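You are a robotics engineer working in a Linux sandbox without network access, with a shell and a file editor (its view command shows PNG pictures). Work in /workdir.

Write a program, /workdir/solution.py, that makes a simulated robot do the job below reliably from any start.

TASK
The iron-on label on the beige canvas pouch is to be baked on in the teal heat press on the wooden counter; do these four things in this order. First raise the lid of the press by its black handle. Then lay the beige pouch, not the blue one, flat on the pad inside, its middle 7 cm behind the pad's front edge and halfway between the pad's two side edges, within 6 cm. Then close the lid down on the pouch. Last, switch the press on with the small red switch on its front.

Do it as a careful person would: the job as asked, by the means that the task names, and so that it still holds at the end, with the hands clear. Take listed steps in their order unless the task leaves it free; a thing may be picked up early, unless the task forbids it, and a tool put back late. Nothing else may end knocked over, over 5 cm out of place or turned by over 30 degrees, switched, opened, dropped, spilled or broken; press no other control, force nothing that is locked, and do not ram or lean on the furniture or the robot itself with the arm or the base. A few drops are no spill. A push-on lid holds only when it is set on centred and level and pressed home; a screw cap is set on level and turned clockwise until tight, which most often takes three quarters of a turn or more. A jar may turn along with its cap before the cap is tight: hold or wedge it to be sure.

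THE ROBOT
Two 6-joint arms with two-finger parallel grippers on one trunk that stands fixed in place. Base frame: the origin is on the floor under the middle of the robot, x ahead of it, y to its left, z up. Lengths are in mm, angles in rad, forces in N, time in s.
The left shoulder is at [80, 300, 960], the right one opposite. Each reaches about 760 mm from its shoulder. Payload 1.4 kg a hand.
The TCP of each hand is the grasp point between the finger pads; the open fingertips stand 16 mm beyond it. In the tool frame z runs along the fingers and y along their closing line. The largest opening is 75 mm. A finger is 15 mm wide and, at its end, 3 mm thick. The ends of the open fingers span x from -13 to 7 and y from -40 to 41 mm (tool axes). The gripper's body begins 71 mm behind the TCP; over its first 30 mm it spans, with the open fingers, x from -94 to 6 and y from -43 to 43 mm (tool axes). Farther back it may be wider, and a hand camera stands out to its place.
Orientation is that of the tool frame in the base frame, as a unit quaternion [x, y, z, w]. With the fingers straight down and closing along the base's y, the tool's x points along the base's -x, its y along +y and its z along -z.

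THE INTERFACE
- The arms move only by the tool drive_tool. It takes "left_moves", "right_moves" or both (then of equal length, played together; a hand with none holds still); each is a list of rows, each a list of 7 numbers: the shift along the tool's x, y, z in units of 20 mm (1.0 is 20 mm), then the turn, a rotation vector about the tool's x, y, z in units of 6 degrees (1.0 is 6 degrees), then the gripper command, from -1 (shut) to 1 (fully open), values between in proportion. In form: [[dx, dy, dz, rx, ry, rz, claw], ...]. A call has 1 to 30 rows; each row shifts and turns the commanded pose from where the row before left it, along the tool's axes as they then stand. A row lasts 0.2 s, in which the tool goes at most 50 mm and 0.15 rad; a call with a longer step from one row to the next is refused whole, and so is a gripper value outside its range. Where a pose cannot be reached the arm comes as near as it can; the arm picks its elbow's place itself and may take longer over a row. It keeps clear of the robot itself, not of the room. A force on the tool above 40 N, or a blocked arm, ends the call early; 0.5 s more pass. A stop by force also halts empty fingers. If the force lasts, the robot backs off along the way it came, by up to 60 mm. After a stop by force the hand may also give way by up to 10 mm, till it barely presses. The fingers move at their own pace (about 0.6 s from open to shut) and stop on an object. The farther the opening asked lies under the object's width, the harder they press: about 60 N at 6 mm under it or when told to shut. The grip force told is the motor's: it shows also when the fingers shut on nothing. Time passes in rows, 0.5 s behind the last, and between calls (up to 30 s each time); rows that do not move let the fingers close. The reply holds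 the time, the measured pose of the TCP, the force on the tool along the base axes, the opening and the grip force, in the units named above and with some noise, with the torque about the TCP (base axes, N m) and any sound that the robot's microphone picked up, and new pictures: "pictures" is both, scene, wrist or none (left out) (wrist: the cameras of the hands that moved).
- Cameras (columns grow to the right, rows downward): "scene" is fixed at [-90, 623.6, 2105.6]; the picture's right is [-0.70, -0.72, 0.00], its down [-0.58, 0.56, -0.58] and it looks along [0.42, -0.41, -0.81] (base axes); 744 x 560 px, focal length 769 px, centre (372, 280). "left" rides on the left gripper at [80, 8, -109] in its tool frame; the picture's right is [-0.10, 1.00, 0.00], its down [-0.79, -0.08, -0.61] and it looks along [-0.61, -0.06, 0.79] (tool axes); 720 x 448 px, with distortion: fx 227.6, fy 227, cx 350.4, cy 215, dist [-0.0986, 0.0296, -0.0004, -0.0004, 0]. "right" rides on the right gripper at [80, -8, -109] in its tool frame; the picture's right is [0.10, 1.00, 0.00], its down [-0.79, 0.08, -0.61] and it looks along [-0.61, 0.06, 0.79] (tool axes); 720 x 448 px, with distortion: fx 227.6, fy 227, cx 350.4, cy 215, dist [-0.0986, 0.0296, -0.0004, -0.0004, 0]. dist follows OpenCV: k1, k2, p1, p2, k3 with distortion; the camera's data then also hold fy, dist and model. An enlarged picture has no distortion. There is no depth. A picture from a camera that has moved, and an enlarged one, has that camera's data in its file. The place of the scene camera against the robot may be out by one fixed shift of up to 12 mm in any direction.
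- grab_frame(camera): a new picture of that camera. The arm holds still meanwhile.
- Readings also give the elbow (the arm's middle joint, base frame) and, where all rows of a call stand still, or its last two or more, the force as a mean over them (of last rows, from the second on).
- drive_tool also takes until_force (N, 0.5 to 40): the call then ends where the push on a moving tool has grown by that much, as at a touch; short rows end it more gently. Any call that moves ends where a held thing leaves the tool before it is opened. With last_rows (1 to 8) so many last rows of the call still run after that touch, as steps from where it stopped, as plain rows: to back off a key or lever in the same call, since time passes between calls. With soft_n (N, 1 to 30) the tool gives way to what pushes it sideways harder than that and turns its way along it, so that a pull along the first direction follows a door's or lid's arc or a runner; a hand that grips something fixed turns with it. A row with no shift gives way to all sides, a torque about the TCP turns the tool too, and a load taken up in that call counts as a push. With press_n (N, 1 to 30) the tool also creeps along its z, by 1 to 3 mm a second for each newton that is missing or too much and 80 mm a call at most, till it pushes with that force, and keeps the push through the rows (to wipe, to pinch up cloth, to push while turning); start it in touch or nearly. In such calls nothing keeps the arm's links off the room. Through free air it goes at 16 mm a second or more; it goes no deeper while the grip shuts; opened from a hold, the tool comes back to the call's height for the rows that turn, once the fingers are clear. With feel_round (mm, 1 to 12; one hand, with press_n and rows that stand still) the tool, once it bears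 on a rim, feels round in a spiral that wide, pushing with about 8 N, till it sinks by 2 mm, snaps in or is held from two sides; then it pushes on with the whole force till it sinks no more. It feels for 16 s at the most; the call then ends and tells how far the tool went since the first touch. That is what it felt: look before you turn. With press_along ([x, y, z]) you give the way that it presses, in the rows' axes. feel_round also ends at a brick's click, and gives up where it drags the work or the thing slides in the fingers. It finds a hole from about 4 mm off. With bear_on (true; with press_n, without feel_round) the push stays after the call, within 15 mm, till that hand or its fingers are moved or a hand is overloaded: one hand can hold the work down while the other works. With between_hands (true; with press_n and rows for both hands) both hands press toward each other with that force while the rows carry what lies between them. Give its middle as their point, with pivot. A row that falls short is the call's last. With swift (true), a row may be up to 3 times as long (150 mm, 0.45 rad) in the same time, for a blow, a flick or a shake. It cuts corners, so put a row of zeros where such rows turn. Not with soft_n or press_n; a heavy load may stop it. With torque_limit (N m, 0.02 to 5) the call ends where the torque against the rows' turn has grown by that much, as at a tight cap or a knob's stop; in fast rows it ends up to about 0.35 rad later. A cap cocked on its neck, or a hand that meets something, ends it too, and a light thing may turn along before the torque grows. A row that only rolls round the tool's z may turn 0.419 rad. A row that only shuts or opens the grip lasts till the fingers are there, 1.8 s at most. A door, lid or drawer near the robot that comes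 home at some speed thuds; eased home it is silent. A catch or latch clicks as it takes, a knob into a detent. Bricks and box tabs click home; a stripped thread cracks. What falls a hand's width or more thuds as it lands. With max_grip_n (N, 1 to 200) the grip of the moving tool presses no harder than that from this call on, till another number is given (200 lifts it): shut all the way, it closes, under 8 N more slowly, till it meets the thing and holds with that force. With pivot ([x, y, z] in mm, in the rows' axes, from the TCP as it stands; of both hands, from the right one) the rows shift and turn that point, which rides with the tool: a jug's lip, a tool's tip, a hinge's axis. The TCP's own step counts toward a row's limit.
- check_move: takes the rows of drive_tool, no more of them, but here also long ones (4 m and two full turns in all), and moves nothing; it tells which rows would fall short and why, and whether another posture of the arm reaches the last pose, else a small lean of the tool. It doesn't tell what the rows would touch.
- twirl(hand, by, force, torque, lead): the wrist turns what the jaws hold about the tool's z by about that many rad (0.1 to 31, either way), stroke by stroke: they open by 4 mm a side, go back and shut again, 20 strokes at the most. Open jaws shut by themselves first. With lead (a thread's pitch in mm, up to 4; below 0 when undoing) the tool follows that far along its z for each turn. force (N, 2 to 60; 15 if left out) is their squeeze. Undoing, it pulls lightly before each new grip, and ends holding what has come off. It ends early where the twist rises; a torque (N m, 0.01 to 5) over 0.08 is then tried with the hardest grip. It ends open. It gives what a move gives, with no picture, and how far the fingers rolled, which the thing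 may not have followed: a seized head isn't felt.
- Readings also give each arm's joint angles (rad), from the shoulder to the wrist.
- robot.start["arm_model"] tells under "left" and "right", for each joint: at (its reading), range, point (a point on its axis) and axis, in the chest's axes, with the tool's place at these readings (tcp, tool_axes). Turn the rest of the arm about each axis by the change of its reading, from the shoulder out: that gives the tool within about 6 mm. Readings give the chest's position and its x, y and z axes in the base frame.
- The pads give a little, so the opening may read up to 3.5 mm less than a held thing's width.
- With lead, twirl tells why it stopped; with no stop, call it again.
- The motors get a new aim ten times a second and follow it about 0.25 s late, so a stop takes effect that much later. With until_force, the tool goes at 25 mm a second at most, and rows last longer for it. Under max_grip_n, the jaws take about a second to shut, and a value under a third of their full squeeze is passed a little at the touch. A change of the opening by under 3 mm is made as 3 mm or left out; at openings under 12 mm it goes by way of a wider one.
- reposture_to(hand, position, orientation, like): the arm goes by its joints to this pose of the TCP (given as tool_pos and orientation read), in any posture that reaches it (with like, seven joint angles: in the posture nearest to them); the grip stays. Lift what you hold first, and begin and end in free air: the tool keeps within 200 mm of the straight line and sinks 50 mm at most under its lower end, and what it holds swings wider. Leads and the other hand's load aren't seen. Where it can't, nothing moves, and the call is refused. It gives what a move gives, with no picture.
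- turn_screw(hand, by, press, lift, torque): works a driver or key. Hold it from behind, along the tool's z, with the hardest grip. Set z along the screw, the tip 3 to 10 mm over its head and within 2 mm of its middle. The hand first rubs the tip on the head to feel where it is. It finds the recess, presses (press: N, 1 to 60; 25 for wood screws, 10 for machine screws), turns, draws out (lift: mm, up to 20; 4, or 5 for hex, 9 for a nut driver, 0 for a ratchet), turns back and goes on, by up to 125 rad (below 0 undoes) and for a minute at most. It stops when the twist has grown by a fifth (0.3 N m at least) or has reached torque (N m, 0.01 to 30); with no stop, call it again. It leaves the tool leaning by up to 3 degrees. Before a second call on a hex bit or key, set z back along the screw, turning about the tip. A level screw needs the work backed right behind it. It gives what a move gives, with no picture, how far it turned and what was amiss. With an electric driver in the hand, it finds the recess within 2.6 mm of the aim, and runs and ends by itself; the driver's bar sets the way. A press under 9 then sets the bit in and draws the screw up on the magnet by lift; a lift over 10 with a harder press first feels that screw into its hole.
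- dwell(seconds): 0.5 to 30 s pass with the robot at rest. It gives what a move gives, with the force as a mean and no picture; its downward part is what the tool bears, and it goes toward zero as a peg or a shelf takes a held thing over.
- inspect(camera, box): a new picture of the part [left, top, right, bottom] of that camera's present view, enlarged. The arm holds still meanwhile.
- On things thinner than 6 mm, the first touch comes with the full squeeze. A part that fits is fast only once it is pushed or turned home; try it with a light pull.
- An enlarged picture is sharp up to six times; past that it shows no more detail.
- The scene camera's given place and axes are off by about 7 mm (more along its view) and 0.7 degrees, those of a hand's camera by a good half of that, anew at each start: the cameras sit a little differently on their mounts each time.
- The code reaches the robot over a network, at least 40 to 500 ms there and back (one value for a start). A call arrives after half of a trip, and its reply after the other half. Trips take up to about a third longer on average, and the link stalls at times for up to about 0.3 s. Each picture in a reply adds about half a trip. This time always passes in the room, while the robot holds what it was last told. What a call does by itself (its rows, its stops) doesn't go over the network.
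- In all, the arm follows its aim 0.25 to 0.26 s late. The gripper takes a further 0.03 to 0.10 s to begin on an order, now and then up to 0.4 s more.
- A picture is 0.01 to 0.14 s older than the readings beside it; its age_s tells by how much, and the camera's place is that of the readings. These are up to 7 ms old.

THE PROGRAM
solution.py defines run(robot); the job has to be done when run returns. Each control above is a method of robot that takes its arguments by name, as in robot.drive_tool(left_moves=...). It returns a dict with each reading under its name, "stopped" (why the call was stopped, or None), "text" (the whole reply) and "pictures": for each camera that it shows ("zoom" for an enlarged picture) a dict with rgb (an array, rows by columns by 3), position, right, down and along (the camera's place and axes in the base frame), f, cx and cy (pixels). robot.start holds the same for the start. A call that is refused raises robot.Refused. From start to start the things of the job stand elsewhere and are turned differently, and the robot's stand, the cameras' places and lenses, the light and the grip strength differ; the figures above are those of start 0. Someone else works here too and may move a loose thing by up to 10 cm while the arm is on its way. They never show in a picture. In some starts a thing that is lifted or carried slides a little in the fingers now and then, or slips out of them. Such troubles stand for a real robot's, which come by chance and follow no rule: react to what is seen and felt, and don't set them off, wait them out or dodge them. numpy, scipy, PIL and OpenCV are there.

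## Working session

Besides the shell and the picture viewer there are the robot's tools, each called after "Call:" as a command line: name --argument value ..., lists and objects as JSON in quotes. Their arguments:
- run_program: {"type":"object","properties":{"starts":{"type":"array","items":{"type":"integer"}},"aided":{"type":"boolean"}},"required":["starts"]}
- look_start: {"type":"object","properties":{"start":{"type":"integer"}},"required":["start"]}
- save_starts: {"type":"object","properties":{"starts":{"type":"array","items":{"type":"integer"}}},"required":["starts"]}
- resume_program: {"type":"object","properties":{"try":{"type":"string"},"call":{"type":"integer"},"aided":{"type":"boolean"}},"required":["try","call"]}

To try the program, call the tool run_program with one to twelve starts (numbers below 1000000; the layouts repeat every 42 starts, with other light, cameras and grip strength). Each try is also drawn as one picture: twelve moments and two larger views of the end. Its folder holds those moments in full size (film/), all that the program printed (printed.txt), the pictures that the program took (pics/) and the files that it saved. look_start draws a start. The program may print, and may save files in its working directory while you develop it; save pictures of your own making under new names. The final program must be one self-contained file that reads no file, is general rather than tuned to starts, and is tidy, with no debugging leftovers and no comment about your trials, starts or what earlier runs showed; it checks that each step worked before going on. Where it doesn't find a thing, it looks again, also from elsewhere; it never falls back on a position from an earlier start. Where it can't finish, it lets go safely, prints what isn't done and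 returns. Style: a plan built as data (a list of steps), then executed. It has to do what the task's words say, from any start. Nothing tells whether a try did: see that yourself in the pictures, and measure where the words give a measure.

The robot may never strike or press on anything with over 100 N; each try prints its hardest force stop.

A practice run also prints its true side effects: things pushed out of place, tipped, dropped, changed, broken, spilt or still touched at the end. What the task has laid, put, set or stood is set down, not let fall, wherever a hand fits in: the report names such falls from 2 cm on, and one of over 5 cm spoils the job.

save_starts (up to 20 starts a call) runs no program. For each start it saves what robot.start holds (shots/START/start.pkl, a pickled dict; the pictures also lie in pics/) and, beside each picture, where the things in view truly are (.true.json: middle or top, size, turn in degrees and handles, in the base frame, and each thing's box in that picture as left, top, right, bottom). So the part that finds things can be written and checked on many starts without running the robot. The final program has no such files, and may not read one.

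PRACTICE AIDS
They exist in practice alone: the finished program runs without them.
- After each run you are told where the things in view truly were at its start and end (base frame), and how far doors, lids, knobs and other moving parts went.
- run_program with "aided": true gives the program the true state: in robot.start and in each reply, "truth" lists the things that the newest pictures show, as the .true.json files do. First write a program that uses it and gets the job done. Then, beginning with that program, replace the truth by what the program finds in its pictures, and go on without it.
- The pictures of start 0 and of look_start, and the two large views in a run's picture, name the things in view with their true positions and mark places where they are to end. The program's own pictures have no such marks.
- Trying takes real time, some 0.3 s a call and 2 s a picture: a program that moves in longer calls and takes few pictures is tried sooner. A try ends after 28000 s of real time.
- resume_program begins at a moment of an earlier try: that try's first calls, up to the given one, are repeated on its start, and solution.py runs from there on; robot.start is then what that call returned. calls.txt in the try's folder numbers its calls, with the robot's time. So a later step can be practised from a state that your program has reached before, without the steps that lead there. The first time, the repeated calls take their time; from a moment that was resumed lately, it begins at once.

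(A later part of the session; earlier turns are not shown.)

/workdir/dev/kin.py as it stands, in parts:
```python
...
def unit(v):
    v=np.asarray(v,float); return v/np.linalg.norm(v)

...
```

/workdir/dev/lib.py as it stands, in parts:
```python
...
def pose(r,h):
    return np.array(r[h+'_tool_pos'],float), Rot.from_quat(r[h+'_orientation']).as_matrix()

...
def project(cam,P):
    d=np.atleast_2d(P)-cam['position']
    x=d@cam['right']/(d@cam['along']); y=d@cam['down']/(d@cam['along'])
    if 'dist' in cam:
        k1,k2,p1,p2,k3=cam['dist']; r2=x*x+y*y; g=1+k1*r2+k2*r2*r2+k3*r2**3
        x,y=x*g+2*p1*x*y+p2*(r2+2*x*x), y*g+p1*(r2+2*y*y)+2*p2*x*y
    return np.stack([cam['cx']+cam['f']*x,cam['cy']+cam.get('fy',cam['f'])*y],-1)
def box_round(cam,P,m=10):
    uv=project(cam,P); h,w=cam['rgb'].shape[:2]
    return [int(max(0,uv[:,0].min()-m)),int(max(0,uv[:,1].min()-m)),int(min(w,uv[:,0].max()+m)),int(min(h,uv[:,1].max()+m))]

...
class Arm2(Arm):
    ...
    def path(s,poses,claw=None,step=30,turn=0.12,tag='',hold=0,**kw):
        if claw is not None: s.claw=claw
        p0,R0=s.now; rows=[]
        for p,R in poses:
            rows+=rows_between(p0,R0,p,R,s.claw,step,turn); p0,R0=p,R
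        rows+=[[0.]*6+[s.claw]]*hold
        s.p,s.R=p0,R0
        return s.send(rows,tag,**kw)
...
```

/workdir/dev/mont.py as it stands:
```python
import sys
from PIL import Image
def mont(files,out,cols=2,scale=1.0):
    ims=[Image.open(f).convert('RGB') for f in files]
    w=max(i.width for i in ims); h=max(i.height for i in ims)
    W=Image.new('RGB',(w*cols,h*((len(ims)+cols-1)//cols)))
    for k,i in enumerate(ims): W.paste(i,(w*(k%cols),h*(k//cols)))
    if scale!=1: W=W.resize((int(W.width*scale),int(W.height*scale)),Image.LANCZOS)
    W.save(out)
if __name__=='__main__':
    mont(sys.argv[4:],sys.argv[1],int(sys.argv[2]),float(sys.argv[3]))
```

Call:
run_program --starts '[0]' --aided true

```text
start 0: the program ran to its end; ended at 51 s after 20 calls; force stops 0; side effects: none; picture: runs/005_start0/film.png
truly, at the start (base frame, mm): heat press lid middle [706.0, 200.0, 957.0], turned to -0.0 degrees (shut 0.0, open 55.0); canvas pouch middle [573.0, -89.0, 853.0], turned 12.0 degrees; heat press power switch middle [539.0, 80.0, 874.0], turned to -0.0 degrees (shut 0.0, open 40.0); heat press heat dial middle [540.0, 150.0, 882.0], turned to 0.0 degrees (shut 0.0, open 180.0); tumble dryer start button middle [504.0, 465.0, 760.0], slid to -0.0 (shut 0.0, open 2.0); creased cotton square middle [680.0, -460.0, 865.0], its own corners [[552.0, -335.0, 867.0], [551.0, -583.0, 864.0], [809.0, -582.0, 865.0], [810.0, -335.0, 864.0]], 99% lying open; wool pressing mat middle [680.0, -460.0, 856.0], turned -90.0 degrees; tumble dryer power button middle [504.0, 570.0, 760.0], slid to -0.0 (shut 0.0, open 2.0); mug middle [650.0, 520.0, 897.0], turned -90.0 degrees
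truly, at the end (base frame, mm): heat press lid middle [755.0, 200.0, 1114.0], turned to 47.3 degrees (shut 0.0, open 55.0); canvas pouch middle [573.0, -89.0, 853.0], turned 12.0 degrees; heat press pad top [700.0, 200.0, 925.0], turned -90.0 degrees; heat press power switch middle [539.0, 80.0, 874.0], turned to -0.0 degrees (shut 0.0, open 40.0); heat press heat dial middle [540.0, 150.0, 882.0], turned to 0.0 degrees (shut 0.0, open 180.0); creased cotton square middle [680.0, -460.0, 865.0], its own corners [[552.0, -335.0, 867.0], [551.0, -583.0, 864.0], [809.0, -582.0, 865.0], [810.0, -335.0, 864.0]], 99% lying open; wool pressing mat middle [680.0, -460.0, 856.0], turned -90.0 degrees; heat press middle [755.0, 200.0, 910.0], turned -90.0 degrees; tumble dryer start button middle [504.0, 465.0, 760.0], slid to -0.0 (shut 0.0, open 2.0)
truly, parts that move: heat press lid turns from 0 (shut) to 55 (open) degrees: -0 at the start, -0 to 47.3 on the way, 47.3 at the end; heat press power switch turns from 0 (shut) to 40 (open) degrees: -0 at the start, -0 to -0 on the way, -0 at the end; heat press heat dial turns from 0 (shut) to 180 (open) degrees: 0 at the start, 0 to 0 on the way, 0 at the end; tumble dryer start button slides from 0 (shut) to 2 (open) mm: -0 at the start, -0 to -0 on the way, -0 at the end; tumble dryer power button slides from 0 (shut) to 2 (open) mm: -0 at the start, -0 to -0 on the way, -0 at the end; pressing bench top left drawer slides from 0 (shut) to 353 (open) mm: 0 at the start, 0 to 0 on the way, 0 at the end
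4 -1.56] None  lid 26.5 sw -0.0 pouch [573.0, -89.0, 853.0] yaw 12.0 tilt 0
    ['stops so far: 1']
arc40 l t=24.8 p [ 642.8  197.6 1264.1] err [ 3.  -1.9  2.1] rot [-0.9  0.3 -0. ] F [-7.5, 1.5, -3.8] T [-0.55, 0.26, 0.02] w 18.5 17.9 q [ 0.28  0.34  1.46 -0.43  1.68 -1.61] None  lid 38.8 sw -0.0 pouch [573.0, -89.0, 853.0] yaw 12.0 tilt 0
    ['stops so far: 1']
release l t=26.3 p [ 641.7  193.8 1277.2] err [ 1.9 -5.7 15.2] rot [ 1.6 -2.3 -1.1] F [-5.2, 1.1, -1.9] T [-0.13, -0.08, 0.1] w 44.8 0.8 q [ 0.28  0.34  1.45 -0.46  1.64 -1.66] None  lid 38.8 sw -0.0 pouch [573.0, -89.0, 853.0] yaw 12.0 tilt 0
    ['stops so far: 1']
regrip l t=29.1 p [ 646.1  192.9 1265.5] err [ 6.3 -6.6  3.5] rot [ 1.2 -0.2 -1.4] F [-6.2, 1.5, -0.4] T [-0.31, 0.14, -0.06] w 19.2 15.5 q [ 0.27  0.35  1.44 -0.43  1.64 -1.64] None  lid 38.8 sw -0.0 pouch [573.0, -89.0, 853.0] yaw 12.0 tilt 0
    ['stops so far: 1']
arc50 l t=30.7 p [ 690.9  195.4 1306.6] err [-1.8 -4.1  1.1] rot [-1.   0.4  0. ] F [-14.6, 0.8, -6.6] T [-0.31, 0.19, -0.07] w 17.8 17.8 q [ 0.26  0.59  1.04 -0.41  1.65 -1.64] None  lid 47.3 sw -0.0 pouch [573.0, -89.0, 853.0] yaw 12.0 tilt 0
    ['stops so far: 1']
release l t=32.3 p [ 686.5  195.2 1320.2] err [-6.2 -4.3 14.7] rot [ 0.8 -2.6 -0.1] F [-4.3, 0.0, -3.1] T [-0.09, 0.04, 0.02] w 44.8 0.1 q [ 0.25  0.59  1.03 -0.45  1.63 -1.68] None  lid 47.3 sw -0.0 pouch [573.0, -89.0, 853.0] yaw 12.0 tilt 0
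    ['stops so far: 1']
regrip l t=35.0 p [ 692.4  195.6 1308.6] err [-0.3 -3.9  3.1] rot [-0.1 -0.  -0.8] F [-2.4, 0.1, -0.2] T [-0.4, -0.2, -0.1] w 17.8 16.2 q [ 0.25  0.6   1.03 -0.41  1.63 -1.65] None  lid 47.3 sw -0.0 pouch [573.0, -89.0, 853.0] yaw 12.0 tilt 0
    ['stops so far: 1']
release l t=36.8 p [ 688.7  196.2 1318.4] err [-4.  -3.3 12.9] rot [ 0.6 -2.5 -0.3] F [-4.3, 0.8, -1.8] T [-0.08, 0.14, 0.0] w 74.9 0.1 q [ 0.25  0.6   1.03 -0.45  1.63 -1.67] None  lid 47.3 sw -0.0 pouch [573.0, -89.0, 853.0] yaw 12.0 tilt 0
    ['stops so far: 1']
back l t=38.3 p [ 600.3  216.2 1284.5] err [2.5 2.9 4.2] rot [ 0.1 -0.9  0.1] F [8.1, -1.5, 2.0] T [0.04, 0.08, -0.06] w 74.9 0.0 q [ 0.25  0.22  1.71 -0.77  1.63 -1.68] None  lid 47.3 sw -0.0 pouch [573.0, -89.0, 853.0] yaw 12.0 tilt 0
    ['stops so far: 1']
view l t=50.6 p [ 398.6  198.5 1098.9] err [-1.4 -1.5 -1.1] rot [ 0.3 -0.2 -0. ] F [-2.1, 2.3, -3.7] T [0.0, -0.1, -0.07] w 74.9 0.0 q [ 0.37 -0.07  1.52  1.02  1.81  0.28] None  lid 47.3 sw -0.0 pouch [573.0, -89.0, 853.0] yaw 12.0 tilt 0
    ['stops so far: 1']
```

```bash
cd /workdir; head -22 runs/005_start0/printed.txt | cut -c1-260; ls runs/005_start0/pics | grep png | tr '\n' ' '; cat runs/005_start0/pics/*true* 2>/dev/null | head -c 600
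```

```text
pre l t=5.0 p [ 437.1  214.6 1048.5] err [ 0.4 -0.1 -2.3] rot [-0.1  0.8  0.3] F [2.3, -0.6, 1.5] T [-0.01, 0.07, -0.04] w 74.9 0.0 q [ 0.44 -0.35  2.44 -0.15  1.82 -1.41] None  lid -0.0 sw -0.0 pouch [573.0, -89.0, 853.0] yaw 12.0 tilt 0
at l t=6.7 p [ 518.3  201.1 1019.9] err [-4.5  1.6  0.9] rot [ 0.3 -0.3 -0. ] F [-4.6, 1.4, -0.7] T [0.0, 0.05, 0.05] w 74.9 0.1 q [ 0.37  0.03  2.28 -0.39  1.75 -1.45] None  lid -0.0 sw -0.0 pouch [573.0, -89.0, 853.0] yaw 12.0 tilt 0
grip l t=11.4 p [ 520.   200.6 1023. ] err [-2.8  1.1  4. ] rot [-0.6 -0.8 -0.2] F [0.5, -1.4, 0.3] T [-0.15, 0.05, 0.11] w 20.3 16.9 q [ 0.37  0.03  2.27 -0.39  1.75 -1.44] None  lid -0.0 sw -0.0 pouch [573.0, -89.0, 853.0] yaw 12.0 tilt 0
arc10 l t=13.1 p [ 521.8  200.5 1025.3] err [-14.    1.  -61.2] rot [ 0.9 11.   0.5] F [-7.8, 0.6, -2.6] T [-0.37, 0.28, 0.24] w 20.6 19.6 q [ 0.37  0.03  2.2  -0.25  1.75 -1.44] None  lid 0.1 sw -0.0 pouch [573.0, -89.0, 853.0] yaw 12.0 tilt 0
arc20 l t=15.8 p [ 554.7  198.4 1136.2] err [ -5.4  -1.1 -14.6] rot [0.2 3.4 0.2] F [-4.5, 1.8, -8.1] T [-0.42, 0.26, 0.32] w 19.9 17.5 q [ 0.35  0.02  2.01 -0.33  1.74 -1.53] None  lid 16.6 sw -0.0 pouch [573.0, -89.0, 853.0] yaw 12.0 tilt 0
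release l t=17.3 p [ 556.1  196.9 1150. ] err [-4.  -2.6 -0.8] rot [ 1.5  0.2 -0.1] F [-4.8, 2.2, -7.7] T [-0.16, -0.08, 0.08] w 45.5 3.0 q [ 0.35  0.02  2.01 -0.38  1.74 -1.57] None  lid 16.9 sw -0.0 pouch [573.0, -89.0, 853.0] yaw 12.0 tilt 0
regrip l t=20.7 p [ 556.7  197.8 1140. ] err [ -3.4  -1.7 -10.8] rot [ 0.8  2.3 -0.1] F [2.1, -0.4, 0.6] T [-0.24, 0.08, -0.05] w 20.3 15.5 q [ 0.34  0.03  2.01 -0.35  1.74 -1.55] stopped in row 1 (left hand): the arm was blocked; the commanded pose is now the
    ['stops so far: 1', 'stopped in row 1 (left hand): the arm was blocked; the commanded pose is now the measured one']
arc30 l t=22.3 p [ 588.   199.1 1194.4] err [ -7.2  -0.4 -15.5] rot [-1.1  3.4  1.1] F [-11.7, 0.0, -5.6] T [-0.46, 0.16, 0.1] w 19.2 17.7 q [ 0.32  0.12  1.81 -0.38  1.74 -1.56] None  lid 26.5 sw -0.0 pouch [573.0, -89.0, 853.0] yaw 12.0 tilt 0
    ['stops so far: 1']
arc40 l t=24.8 p [ 642.8  197.6 1264.1] err [ 3.  -1.9  2.1] rot [-0.9  0.3 -0. ] F [-7.5, 1.5, -3.8] T [-0.55, 0.26, 0.02] w 18.5 17.9 q [ 0.28  0.34  1.46 -0.43  1.68 -1.61] None  lid 38.8 sw -0.0 pouch [573.0, -89.0, 853.0] yaw 12.0 tilt 0
    ['stops so far: 1']
release l t=26.3 p [ 641.7  193.8 1277.2] err [ 1.9 -5.7 15.2] rot [ 1.6 -2.3 -1.1] F [-5.2, 1.1, -1.9] T [-0.13, -0.08, 0.1] w 44.8 0.8 q [ 0.28  0.34  1.45 -0.46  1.64 -1.66] None  lid 38.8 sw -0.0 pouch [573.0, -89.0, 853.0] yaw 12.0 tilt 0
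    ['stops so far: 1']
regrip l t=29.1 p [ 646.1  192.9 1265.5] err [ 6.3 -6.6  3.5] rot [ 1.2 -0.2 -1.4] F [-6.2, 1.5, -0.4] T [-0.31, 0.14, -0.06] w 19.2 15.5 q [ 0.27  0.35  1.44 -0.43  1.64 -1.64] None  lid 38.8 sw -0.0 pouch [573.0, -89.0, 853.0] yaw 12.0 tilt 0
    ['stops so far: 1']
arc50 l t=30.7 p [ 690.9  195.4 1306.6] err [-1.8 -4.1  1.1] rot [-1.   0.4  0. ] F [-14.6, 0.8, -6.6] T [-0.31, 0.19, -0.07] w 17.8 17.8 q [ 0.26  0.59  1.04 -0.41  1.65 -1.64] None  lid 47.3 sw -0.0 pouch [573.0, -89.0, 853.0] yaw 12.0 tilt 0
    ['stops so far: 1']
release l t=32.3 p [ 686.5  195.2 1320.2] err [-6.2 -4.3 14.7] rot [ 0.8 -2.6 -0.1] F [-4.3, 0.0, -3.1] T [-0.09, 0.04, 0.02] w 44.8 0.1 q [ 0.25  0.59  1.03 -0.45  1.63 -1.68] None  lid 47.3 sw -0.0 pouch [573.0, -89.0, 853.0] yaw 12.0 tilt 0
    ['stops so far: 1']
regrip l t=35.0 p [ 692.4  195.6 1308.6] err [-0.3 -3.9  3.1] rot [-0.1 -0.  -0.8] F [-2.4, 0.1, -0.2] T [-0.4, -0.2, -0.1] w 17.8 16.2 q [ 0.25  0.6   1.03 -0.41  1.63 -1.65] None  lid 47.3 sw -0.0 pouch [573.0, -89.0, 853.0] yaw 12.0 tilt 0
    ['stops so far: 1']
000_left.png 000_right.png 000_scene.png 001_left.png 001_scene.png 002_zoom.png 003_left.png 003_scene.png 004_left.png 004_scene.png 005_left.png 005_scene.png 006_left.png 006_scene.png 007_scene.png 008_scene.png 009_left.png 009_scene.png 010_left.png 010_scene.png 011_scene.png 012_scene.png 013_left.png 013_scene.png 014_scene.png 015_scene.png 016_scene.png 017_left.png 017_scene.png 020_left.png 020_scene.png 021_zoom.png 
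```

View /workdir/runs/005_start0/film.png

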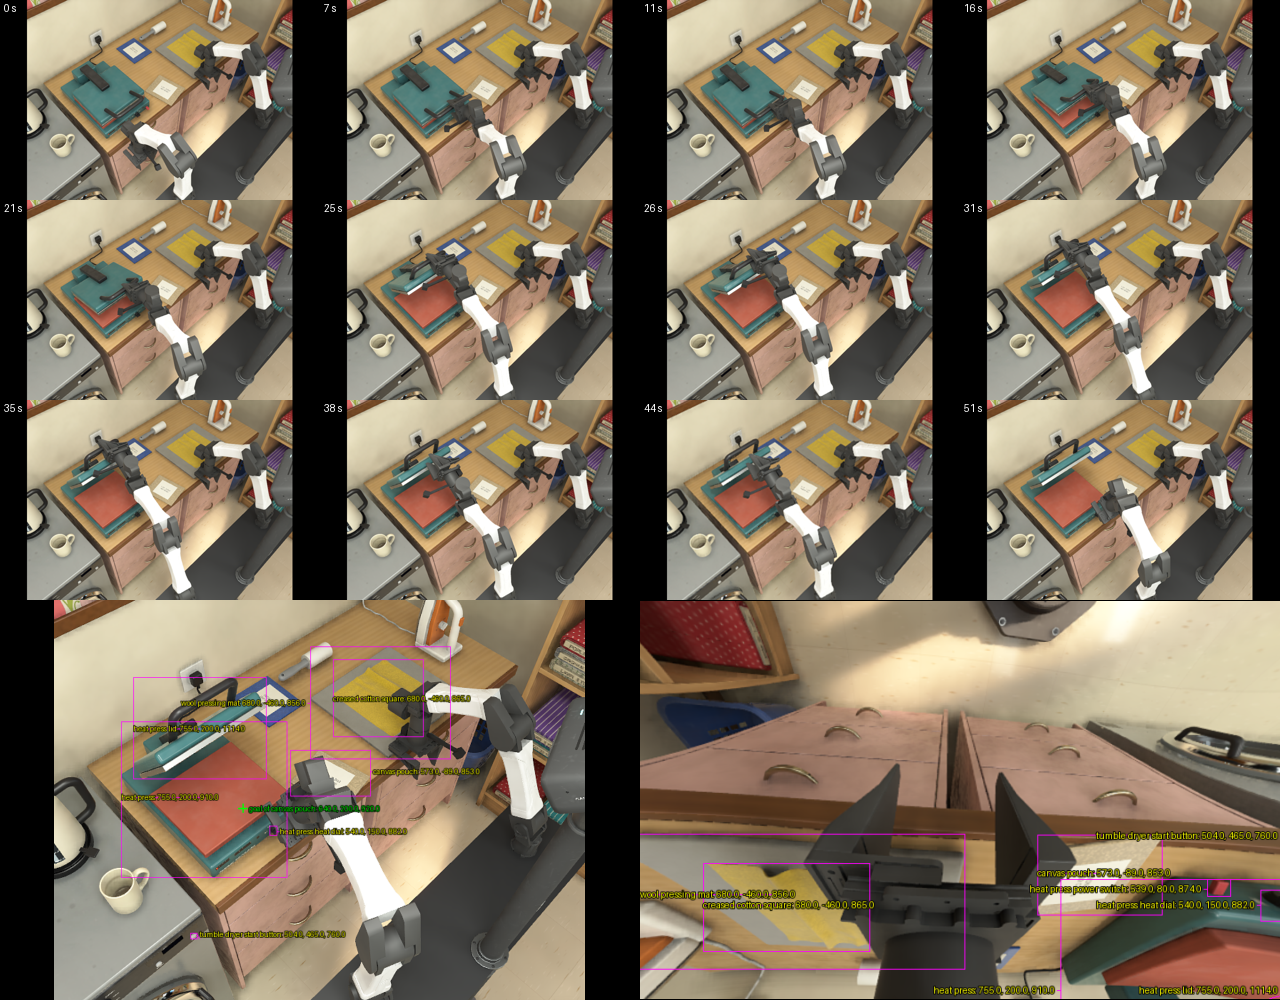

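```bash
cd /workdir/runs/005_start0/pics; python3 /workdir/dev/mont.py /workdir/pics/a.png 2 1 001_left.png 004_left.png 013_left.png 017_left.png 020_left.png 021_zoom.png
```

```text
(no output)
```

View /workdir/pics/a.png

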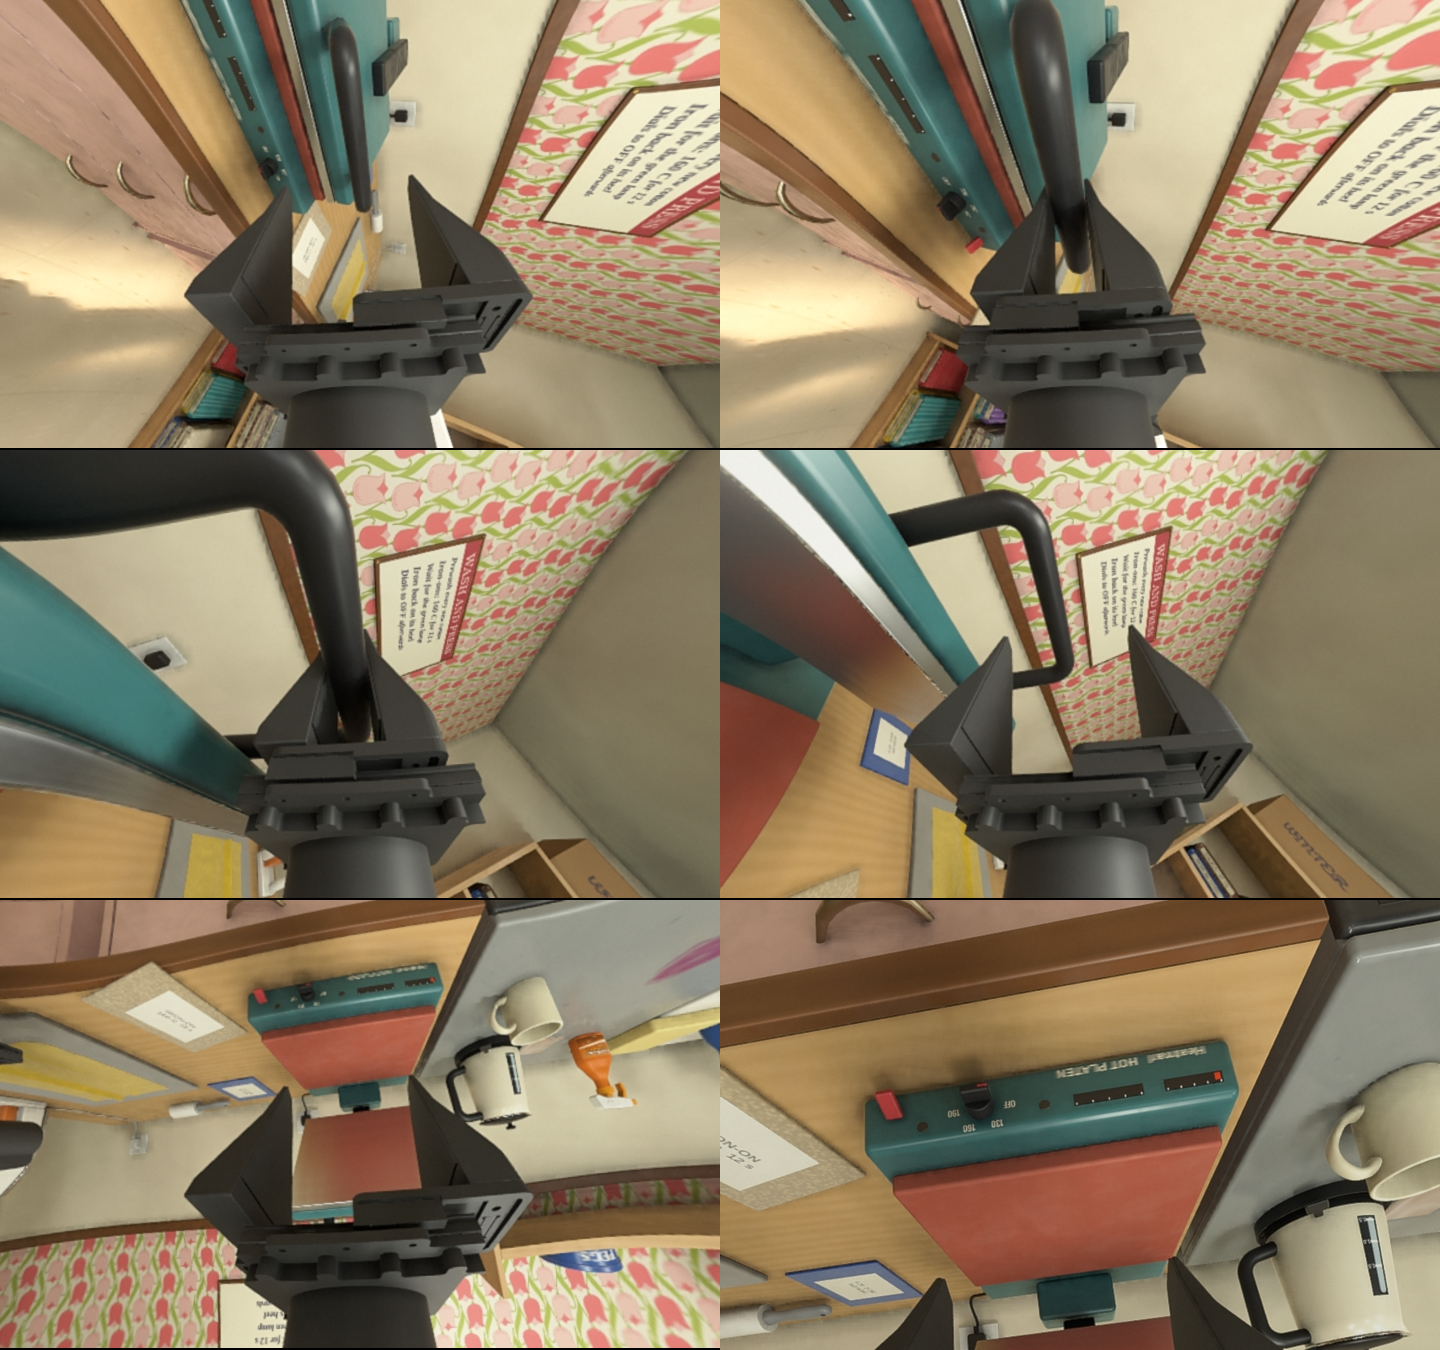

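```bash
cd /workdir/dev; cat > vis.py <<'E'
import numpy as np, cv2, json, pickle
from PIL import Image
from lib import *
def load(path):
    c=json.load(open(path[:-4]+'.json'))
    for k in ('position','right','down','along','dist'):
        if k in c: c[k]=np.array(c[k],float)
    c['rgb']=np.array(Image.open(path).convert('RGB')); return c
def rays(cam,uv):
    uv=np.atleast_2d(np.asarray(uv,float))
    K=np.array([[cam['f'],0,cam['cx']],[0,cam.get('fy',cam['f']),cam['cy']],[0,0,1]])
    n=cv2.undistortPointsIter(uv[:,None],K,np.array(cam.get('dist',np.zeros(5))),None,None,(cv2.TERM_CRITERIA_COUNT,50,0))[:,0]
    return n[:,:1]*cam['right']+n[:,1:]*cam['down']+cam['along']
E
python3 - <<'E'
from vis import *
c=load('../shots/0/pics/000_left.png'); s=pickle.load(open('../shots/0/start.pkl','rb'))
p,R=pose(s,'left'); t=dict(c); t['position']=R.T@(c['position']-p)
for k in ('right','down','along'): t[k]=R.T@c[k]
print({k:t[k] for k in ('position','right','down','along')})
print(project(t,[[0,0,0],[7,-37.5,16],[7,37.5,16],[-13,-37.5,16],[-13,37.5,16],[6,-43,-71],[6,43,-71],[-94,-43,-71],[6,-43,-101]]))
im=Image.open('../shots/0/pics/000_right.png').crop((170,150,550,448)).resize((1140,894),Image.LANCZOS)
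im=im.point(lambda v:min(255,int(255*(v/255)**0.6))); im.save('../pics/a.png')
E
grep -o '"name": "heat press pad top[^}]*' -r ../runs/005_start0 | head -2; ls ../runs/005_start0
```

```text
{'position': array([  79.6 ,    7.14, -110.09]), 'right': array([-0.1,  1. , -0. ]), 'down': array([-0.79, -0.08, -0.61]), 'along': array([-0.61, -0.06,  0.79])}
[[351.31 208.16]
 [292.6  189.73]
 [409.32 179.63]
 [299.7  214.01]
 [407.69 205.35]
 [232.17 319.76]
 [477.03 306.96]
 [299.81 393.76]
 [188.02 428.45]]
calls.txt
film
film.png
pics
printed.txt
solution.py
```

```bash
cd /workdir; cat > solution.py <<'E'
import sys; sys.path.insert(0,'/workdir/dev')
from lib import *
def run(robot):
    S=robot.start
    sc=S['pictures']['scene']
    tr={t['name']:t for t in S['truth']}
    H=np.array(tr['heat press lid']['handles'][0]); v=unit(tr['heat press lid']['axis']); u=np.array([v[1],-v[0],0]); w=np.array([0,0,1.])
    O=H+30*u-170*w
    B=np.array([[a,b,c] for a in (-50,410) for b in (-160,160) for c in (0,150)])@np.array([u,v,w])+O
    robot.inspect(camera='scene',box=box_round(sc,B,15))
    for h in ('left','right'):
        p,R=pose(S,h)
        B=np.array([[a,b,c] for a in (-100,100) for b in (-80,80) for c in (-150,20)])@R.T+p
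        b=box_round(sc,B,5)
        if b[2]-b[0]>40 and b[3]-b[1]>40: robot.inspect(camera='scene',box=b)
    json.dump({'O':O.tolist(),'u':u.tolist()},open('press.json','w'))
E
```

```text
(no output)
```

Call:
run_program --starts '[1,3,8,21,38,42]' --aided true

```text
start 1: the program ran to its end; ended at 1 s after 3 calls; force stops 0; side effects: none; picture: runs/006_start1/film.png
truly, at the start (base frame, mm): heat press lid middle [706.0, 250.0, 957.0], turned to -0.0 degrees (shut 0.0, open 55.0); canvas pouch middle [624.0, -34.0, 853.0], turned -179.0 degrees; heat press power switch middle [539.0, 130.0, 874.0], turned to -0.0 degrees (shut 0.0, open 40.0); heat press heat dial middle [540.0, 200.0, 882.0], turned to 0.0 degrees (shut 0.0, open 180.0); creased cotton square middle [680.0, -410.0, 865.0], its own corners [[552.0, -285.0, 867.0], [551.0, -533.0, 864.0], [809.0, -532.0, 865.0], [810.0, -285.0, 864.0]], 99% lying open; wool pressing mat middle [680.0, -410.0, 856.0], turned -90.0 degrees; tumble dryer start button middle [504.0, 515.0, 760.0], slid to -0.0 (shut 0.0, open 2.0); tumble dryer power button middle [504.0, 620.0, 760.0], slid to -0.0 (shut 0.0, open 2.0); mug middle [650.0, 570.0, 897.0], turned -90.0 degrees
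truly, at the end (base frame, mm): heat press lid middle [706.0, 250.0, 957.0], turned to -0.0 degrees (shut 0.0, open 55.0); canvas pouch middle [624.0, -34.0, 853.0], turned -179.0 degrees; heat press power switch middle [539.0, 130.0, 874.0], turned to -0.0 degrees (shut 0.0, open 40.0); heat press heat dial middle [540.0, 200.0, 882.0], turned to 0.0 degrees (shut 0.0, open 180.0); creased cotton square middle [680.0, -410.0, 865.0], its own corners [[552.0, -285.0, 867.0], [551.0, -533.0, 864.0], [809.0, -532.0, 865.0], [810.0, -285.0, 864.0]], 99% lying open; wool pressing mat middle [680.0, -410.0, 856.0], turned -90.0 degrees; tumble dryer start button middle [504.0, 515.0, 760.0], slid to -0.0 (shut 0.0, open 2.0); tumble dryer power button middle [504.0, 620.0, 760.0], slid to -0.0 (shut 0.0, open 2.0); mug middle [650.0, 570.0, 897.0], turned -90.0 degrees
truly, parts that move: heat press lid turns from 0 (shut) to 55 (open) degrees: -0 at the start, -0 to -0 on the way, -0 at the end; heat press power switch turns from 0 (shut) to 40 (open) degrees: -0 at the start, -0 to -0 on the way, -0 at the end; heat press heat dial turns from 0 (shut) to 180 (open) degrees: 0 at the start, 0 to 0 on the way, 0 at the end; tumble dryer start button slides from 0 (shut) to 2 (open) mm: -0 at the start, -0 to -0 on the way, -0 at the end; tumble dryer power button slides from 0 (shut) to 2 (open) mm: -0 at the start, -0 to -0 on the way, -0 at the end

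start 3: the program ran to its end; ended at 1 s after 2 calls; force stops 0; side effects: none; picture: runs/006_start3/film.png
truly, at the start (base frame, mm): heat press lid middle [706.0, 300.0, 957.0], turned to -0.0 degrees (shut 0.0, open 55.0); canvas pouch middle [584.0, -6.0, 853.0], turned -84.0 degrees; heat press power switch middle [539.0, 180.0, 874.0], turned to -0.0 degrees (shut 0.0, open 40.0); heat press heat dial middle [540.0, 250.0, 882.0], turned to 0.0 degrees (shut 0.0, open 180.0); creased cotton square middle [680.0, -360.0, 865.0], its own corners [[552.0, -235.0, 867.0], [551.0, -483.0, 864.0], [809.0, -482.0, 865.0], [810.0, -235.0, 864.0]], 99% lying open; wool pressing mat middle [680.0, -360.0, 856.0], turned -90.0 degrees; tumble dryer start button middle [504.0, 565.0, 760.0], slid to -0.0 (shut 0.0, open 2.0); tumble dryer power button middle [504.0, 670.0, 760.0], slid to -0.0 (shut 0.0, open 2.0)
truly, at the end (base frame, mm): heat press lid middle [706.0, 300.0, 957.0], turned to -0.0 degrees (shut 0.0, open 55.0); canvas pouch middle [584.0, -6.0, 853.0], turned -84.0 degrees; heat press power switch middle [539.0, 180.0, 874.0], turned to -0.0 degrees (shut 0.0, open 40.0); heat press heat dial middle [540.0, 250.0, 882.0], turned to 0.0 degrees (shut 0.0, open 180.0); creased cotton square middle [680.0, -360.0, 865.0], its own corners [[552.0, -235.0, 867.0], [551.0, -483.0, 864.0], [809.0, -482.0, 865.0], [810.0, -235.0, 864.0]], 99% lying open; wool pressing mat middle [680.0, -360.0, 856.0], turned -90.0 degrees; tumble dryer start button middle [504.0, 565.0, 760.0], slid to -0.0 (shut 0.0, open 2.0); tumble dryer power button middle [504.0, 670.0, 760.0], slid to -0.0 (shut 0.0, open 2.0)
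truly, parts that move: heat press lid turns from 0 (shut) to 55 (open) degrees: -0 at the start, -0 to -0 on the way, -0 at the end; heat press power switch turns from 0 (shut) to 40 (open) degrees: -0 at the start, -0 to -0 on the way, -0 at the end; heat press heat dial turns from 0 (shut) to 180 (open) degrees: 0 at the start, 0 to 0 on the way, 0 at the end; tumble dryer start button slides from 0 (shut) to 2 (open) mm: -0 at the start, -0 to -0 on the way, -0 at the end; tumble dryer power button slides from 0 (shut) to 2 (open) mm: -0 at the start, -0 to -0 on the way, -0 at the end

start 8: the program ran to its end; ended at 2 s after 3 calls; force stops 0; side effects: none; picture: runs/006_start8/film.png
truly, at the start (base frame, mm): heat press lid middle [676.0, -323.0, 957.0], turned to -0.0 degrees (shut 0.0, open 55.0); canvas pouch middle [395.0, -467.0, 853.0], turned 82.0 degrees; heat press power switch middle [473.0, -289.0, 874.0], turned to -0.0 degrees (shut 0.0, open 40.0); heat press heat dial middle [523.0, -241.0, 882.0], turned to 0.0 degrees (shut 0.0, open 180.0); pressing bench top left drawer middle [610.0, -440.0, 650.0], slid to 0.0 (shut 0.0, open 353.0); heat press middle [711.0, -357.0, 910.0], turned -135.0 degrees
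truly, at the end (base frame, mm): heat press lid middle [676.0, -323.0, 957.0], turned to -0.0 degrees (shut 0.0, open 55.0); canvas pouch middle [395.0, -467.0, 853.0], turned 82.0 degrees; heat press power switch middle [473.0, -289.0, 874.0], turned to -0.0 degrees (shut 0.0, open 40.0); heat press heat dial middle [523.0, -241.0, 882.0], turned to 0.0 degrees (shut 0.0, open 180.0); pressing bench top left drawer middle [610.0, -440.0, 650.0], slid to 0.0 (shut 0.0, open 353.0); heat press middle [711.0, -357.0, 910.0], turned -135.0 degrees
truly, parts that move: heat press lid turns from 0 (shut) to 55 (open) degrees: -0 at the start, -0 to -0 on the way, -0 at the end; heat press power switch turns from 0 (shut) to 40 (open) degrees: -0 at the start, -0 to -0 on the way, -0 at the end; heat press heat dial turns from 0 (shut) to 180 (open) degrees: 0 at the start, 0 to 0 on the way, 0 at the end; pressing bench top left drawer slides from 0 (shut) to 353 (open) mm: 0 at the start, 0 to 0 on the way, 0 at the end

start 21: the program ran to its end; ended at 1 s after 3 calls; force stops 0; side effects: none; picture: runs/006_start21/film.png
truly, at the start (base frame, mm): heat press lid middle [706.0, 200.0, 957.0], turned to -0.0 degrees (shut 0.0, open 55.0); canvas pouch middle [644.0, -115.0, 853.0], turned -29.0 degrees; heat press power switch middle [539.0, 80.0, 874.0], turned to -0.0 degrees (shut 0.0, open 40.0); heat press heat dial middle [540.0, 150.0, 882.0], turned to 0.0 degrees (shut 0.0, open 180.0); tumble dryer start button middle [504.0, 465.0, 760.0], slid to -0.0 (shut 0.0, open 2.0); creased cotton square middle [680.0, -460.0, 865.0], its own corners [[552.0, -335.0, 867.0], [551.0, -583.0, 864.0], [809.0, -582.0, 865.0], [810.0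, -335.0, 864.0]], 99% lying open; wool pressing mat middle [680.0, -460.0, 856.0], turned -90.0 degrees; tumble dryer power button middle [504.0, 570.0, 760.0], slid to -0.0 (shut 0.0, open 2.0); mug middle [650.0, 520.0, 897.0], turned -90.0 degrees
truly, at the end (base frame, mm): heat press lid middle [706.0, 200.0, 957.0], turned to -0.0 degrees (shut 0.0, open 55.0); canvas pouch middle [644.0, -115.0, 853.0], turned -29.0 degrees; heat press power switch middle [539.0, 80.0, 874.0], turned to -0.0 degrees (shut 0.0, open 40.0); heat press heat dial middle [540.0, 150.0, 882.0], turned to 0.0 degrees (shut 0.0, open 180.0); tumble dryer start button middle [504.0, 465.0, 760.0], slid to -0.0 (shut 0.0, open 2.0); creased cotton square middle [680.0, -460.0, 865.0], its own corners [[552.0, -335.0, 867.0], [551.0, -583.0, 864.0], [809.0, -582.0, 865.0], [810.0, -335.0, 864.0]], 99% lying open; wool pressing mat middle [680.0, -460.0, 856.0], turned -90.0 degrees; tumble dryer power button middle [504.0, 570.0, 760.0], slid to -0.0 (shut 0.0, open 2.0); mug middle [650.0, 520.0, 897.0], turned -90.0 degrees
truly, parts that move: heat press lid turns from 0 (shut) to 55 (open) degrees: -0 at the start, -0 to -0 on the way, -0 at the end; heat press power switch turns from 0 (shut) to 40 (open) degrees: -0 at the start, -0 to -0 on the way, -0 at the end; heat press heat dial turns from 0 (shut) to 180 (open) degrees: 0 at the start, 0 to 0 on the way, 0 at the end; tumble dryer start button slides from 0 (shut) to 2 (open) mm: -0 at the start, -0 to -0 on the way, -0 at the end; tumble dryer power button slides from 0 (shut) to 2 (open) mm: -0 at the start, -0 to -0 on the way, -0 at the end

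start 38: the program ran to its end; ended at 1 s after 3 calls; force stops 0; side effects: none; picture: runs/006_start38/film.png
truly, at the start (base frame, mm): heat press lid middle [706.0, 200.0, 957.0], turned to -0.0 degrees (shut 0.0, open 55.0); canvas pouch middle [573.0, -104.0, 853.0], turned 33.0 degrees; heat press power switch middle [539.0, 80.0, 874.0], turned to -0.0 degrees (shut 0.0, open 40.0); heat press heat dial middle [540.0, 150.0, 882.0], turned to 0.0 degrees (shut 0.0, open 180.0); tumble dryer start button middle [504.0, 465.0, 760.0], slid to -0.0 (shut 0.0, open 2.0); creased cotton square middle [680.0, -460.0, 865.0], its own corners [[552.0, -335.0, 867.0], [551.0, -583.0, 864.0], [809.0, -582.0, 865.0], [810.0, -335.0, 864.0]], 99% lying open; wool pressing mat middle [680.0, -460.0, 856.0], turned -90.0 degrees; tumble dryer power button middle [504.0, 570.0, 760.0], slid to -0.0 (shut 0.0, open 2.0); mug middle [650.0, 520.0, 897.0], turned -90.0 degrees
truly, at the end (base frame, mm): heat press lid middle [706.0, 200.0, 957.0], turned to -0.0 degrees (shut 0.0, open 55.0); canvas pouch middle [573.0, -104.0, 853.0], turned 33.0 degrees; heat press power switch middle [539.0, 80.0, 874.0], turned to -0.0 degrees (shut 0.0, open 40.0); heat press heat dial middle [540.0, 150.0, 882.0], turned to 0.0 degrees (shut 0.0, open 180.0); tumble dryer start button middle [504.0, 465.0, 760.0], slid to -0.0 (shut 0.0, open 2.0); creased cotton square middle [680.0, -460.0, 865.0], its own corners [[552.0, -335.0, 867.0], [551.0, -583.0, 864.0], [809.0, -582.0, 865.0], [810.0, -335.0, 864.0]], 99% lying open; wool pressing mat middle [680.0, -460.0, 856.0], turned -90.0 degrees; tumble dryer power button middle [504.0, 570.0, 760.0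], slid to -0.0 (shut 0.0, open 2.0); mug middle [650.0, 520.0, 897.0], turned -90.0 degrees
truly, parts that move: heat press lid turns from 0 (shut) to 55 (open) degrees: -0 at the start, -0 to -0 on the way, -0 at the end; heat press power switch turns from 0 (shut) to 40 (open) degrees: -0 at the start, -0 to -0 on the way, -0 at the end; heat press heat dial turns from 0 (shut) to 180 (open) degrees: 0 at the start, 0 to 0 on the way, 0 at the end; tumble dryer start button slides from 0 (shut) to 2 (open) mm: -0 at the start, -0 to -0 on the way, -0 at the end; tumble dryer power button slides from 0 (shut) to 2 (open) mm: -0 at the start, -0 to -0 on the way, -0 at the end

start 42: the program ran to its end; ended at 1 s after 3 calls; force stops 0; side effects: none; picture: runs/006_start42/film.png
truly, at the start (base frame, mm): heat press lid middle [706.0, 200.0, 957.0], turned to -0.0 degrees (shut 0.0, open 55.0); canvas pouch middle [573.0, -89.0, 853.0], turned 12.0 degrees; heat press power switch middle [539.0, 80.0, 874.0], turned to -0.0 degrees (shut 0.0, open 40.0); heat press heat dial middle [540.0, 150.0, 882.0], turned to 0.0 degrees (shut 0.0, open 180.0); tumble dryer start button middle [504.0, 465.0, 760.0], slid to -0.0 (shut 0.0, open 2.0); creased cotton square middle [680.0, -460.0, 865.0], its own corners [[552.0, -335.0, 867.0], [551.0, -583.0, 864.0], [809.0, -582.0, 865.0], [810.0, -335.0, 864.0]], 99% lying open; wool pressing mat middle [680.0, -460.0, 856.0], turned -90.0 degrees; tumble dryer power button middle [504.0, 570.0, 760.0], slid to -0.0 (shut 0.0, open 2.0); mug middle [650.0, 520.0, 897.0], turned -90.0 degrees
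truly, at the end (base frame, mm): heat press lid middle [706.0, 200.0, 957.0], turned to -0.0 degrees (shut 0.0, open 55.0); canvas pouch middle [573.0, -89.0, 853.0], turned 12.0 degrees; heat press power switch middle [539.0, 80.0, 874.0], turned to -0.0 degrees (shut 0.0, open 40.0); heat press heat dial middle [540.0, 150.0, 882.0], turned to 0.0 degrees (shut 0.0, open 180.0); tumble dryer start button middle [504.0, 465.0, 760.0], slid to -0.0 (shut 0.0, open 2.0); creased cotton square middle [680.0, -460.0, 865.0], its own corners [[552.0, -335.0, 867.0], [551.0, -583.0, 864.0], [809.0, -582.0, 865.0], [810.0, -335.0, 864.0]], 99% lying open; wool pressing mat middle [680.0, -460.0, 856.0], turned -90.0 degrees; tumble dryer power button middle [504.0, 570.0, 760.0], slid to -0.0 (shut 0.0, open 2.0); mug middle [650.0, 520.0, 897.0], turned -90.0 degrees
truly, parts that move: heat press lid turns from 0 (shut) to 55 (open) degrees: -0 at the start, -0 to -0 on the way, -0 at the end; heat press power switch turns from 0 (shut) to 40 (open) degrees: -0 at the start, -0 to -0 on the way, -0 at the end; heat press heat dial turns from 0 (shut) to 180 (open) degrees: 0 at the start, 0 to 0 on the way, 0 at the end; tumble dryer start button slides from 0 (shut) to 2 (open) mm: -0 at the start, -0 to -0 on the way, -0 at the end; tumble dryer power button slides from 0 (shut) to 2 (open) mm: -0 at the start, -0 to -0 on the way, -0 at the end
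```

```bash
cd /workdir/runs; python3 /workdir/dev/mont.py /workdir/pics/b.png 3 0.9 006_start3/pics/001_zoom.png 006_start8/pics/001_zoom.png 006_start21/pics/001_zoom.png  006_start3/pics/002_zoom.png 006_start21/pics/002_zoom.png 006_start38/pics/003_zoom.png
```

```text
(no output)
```

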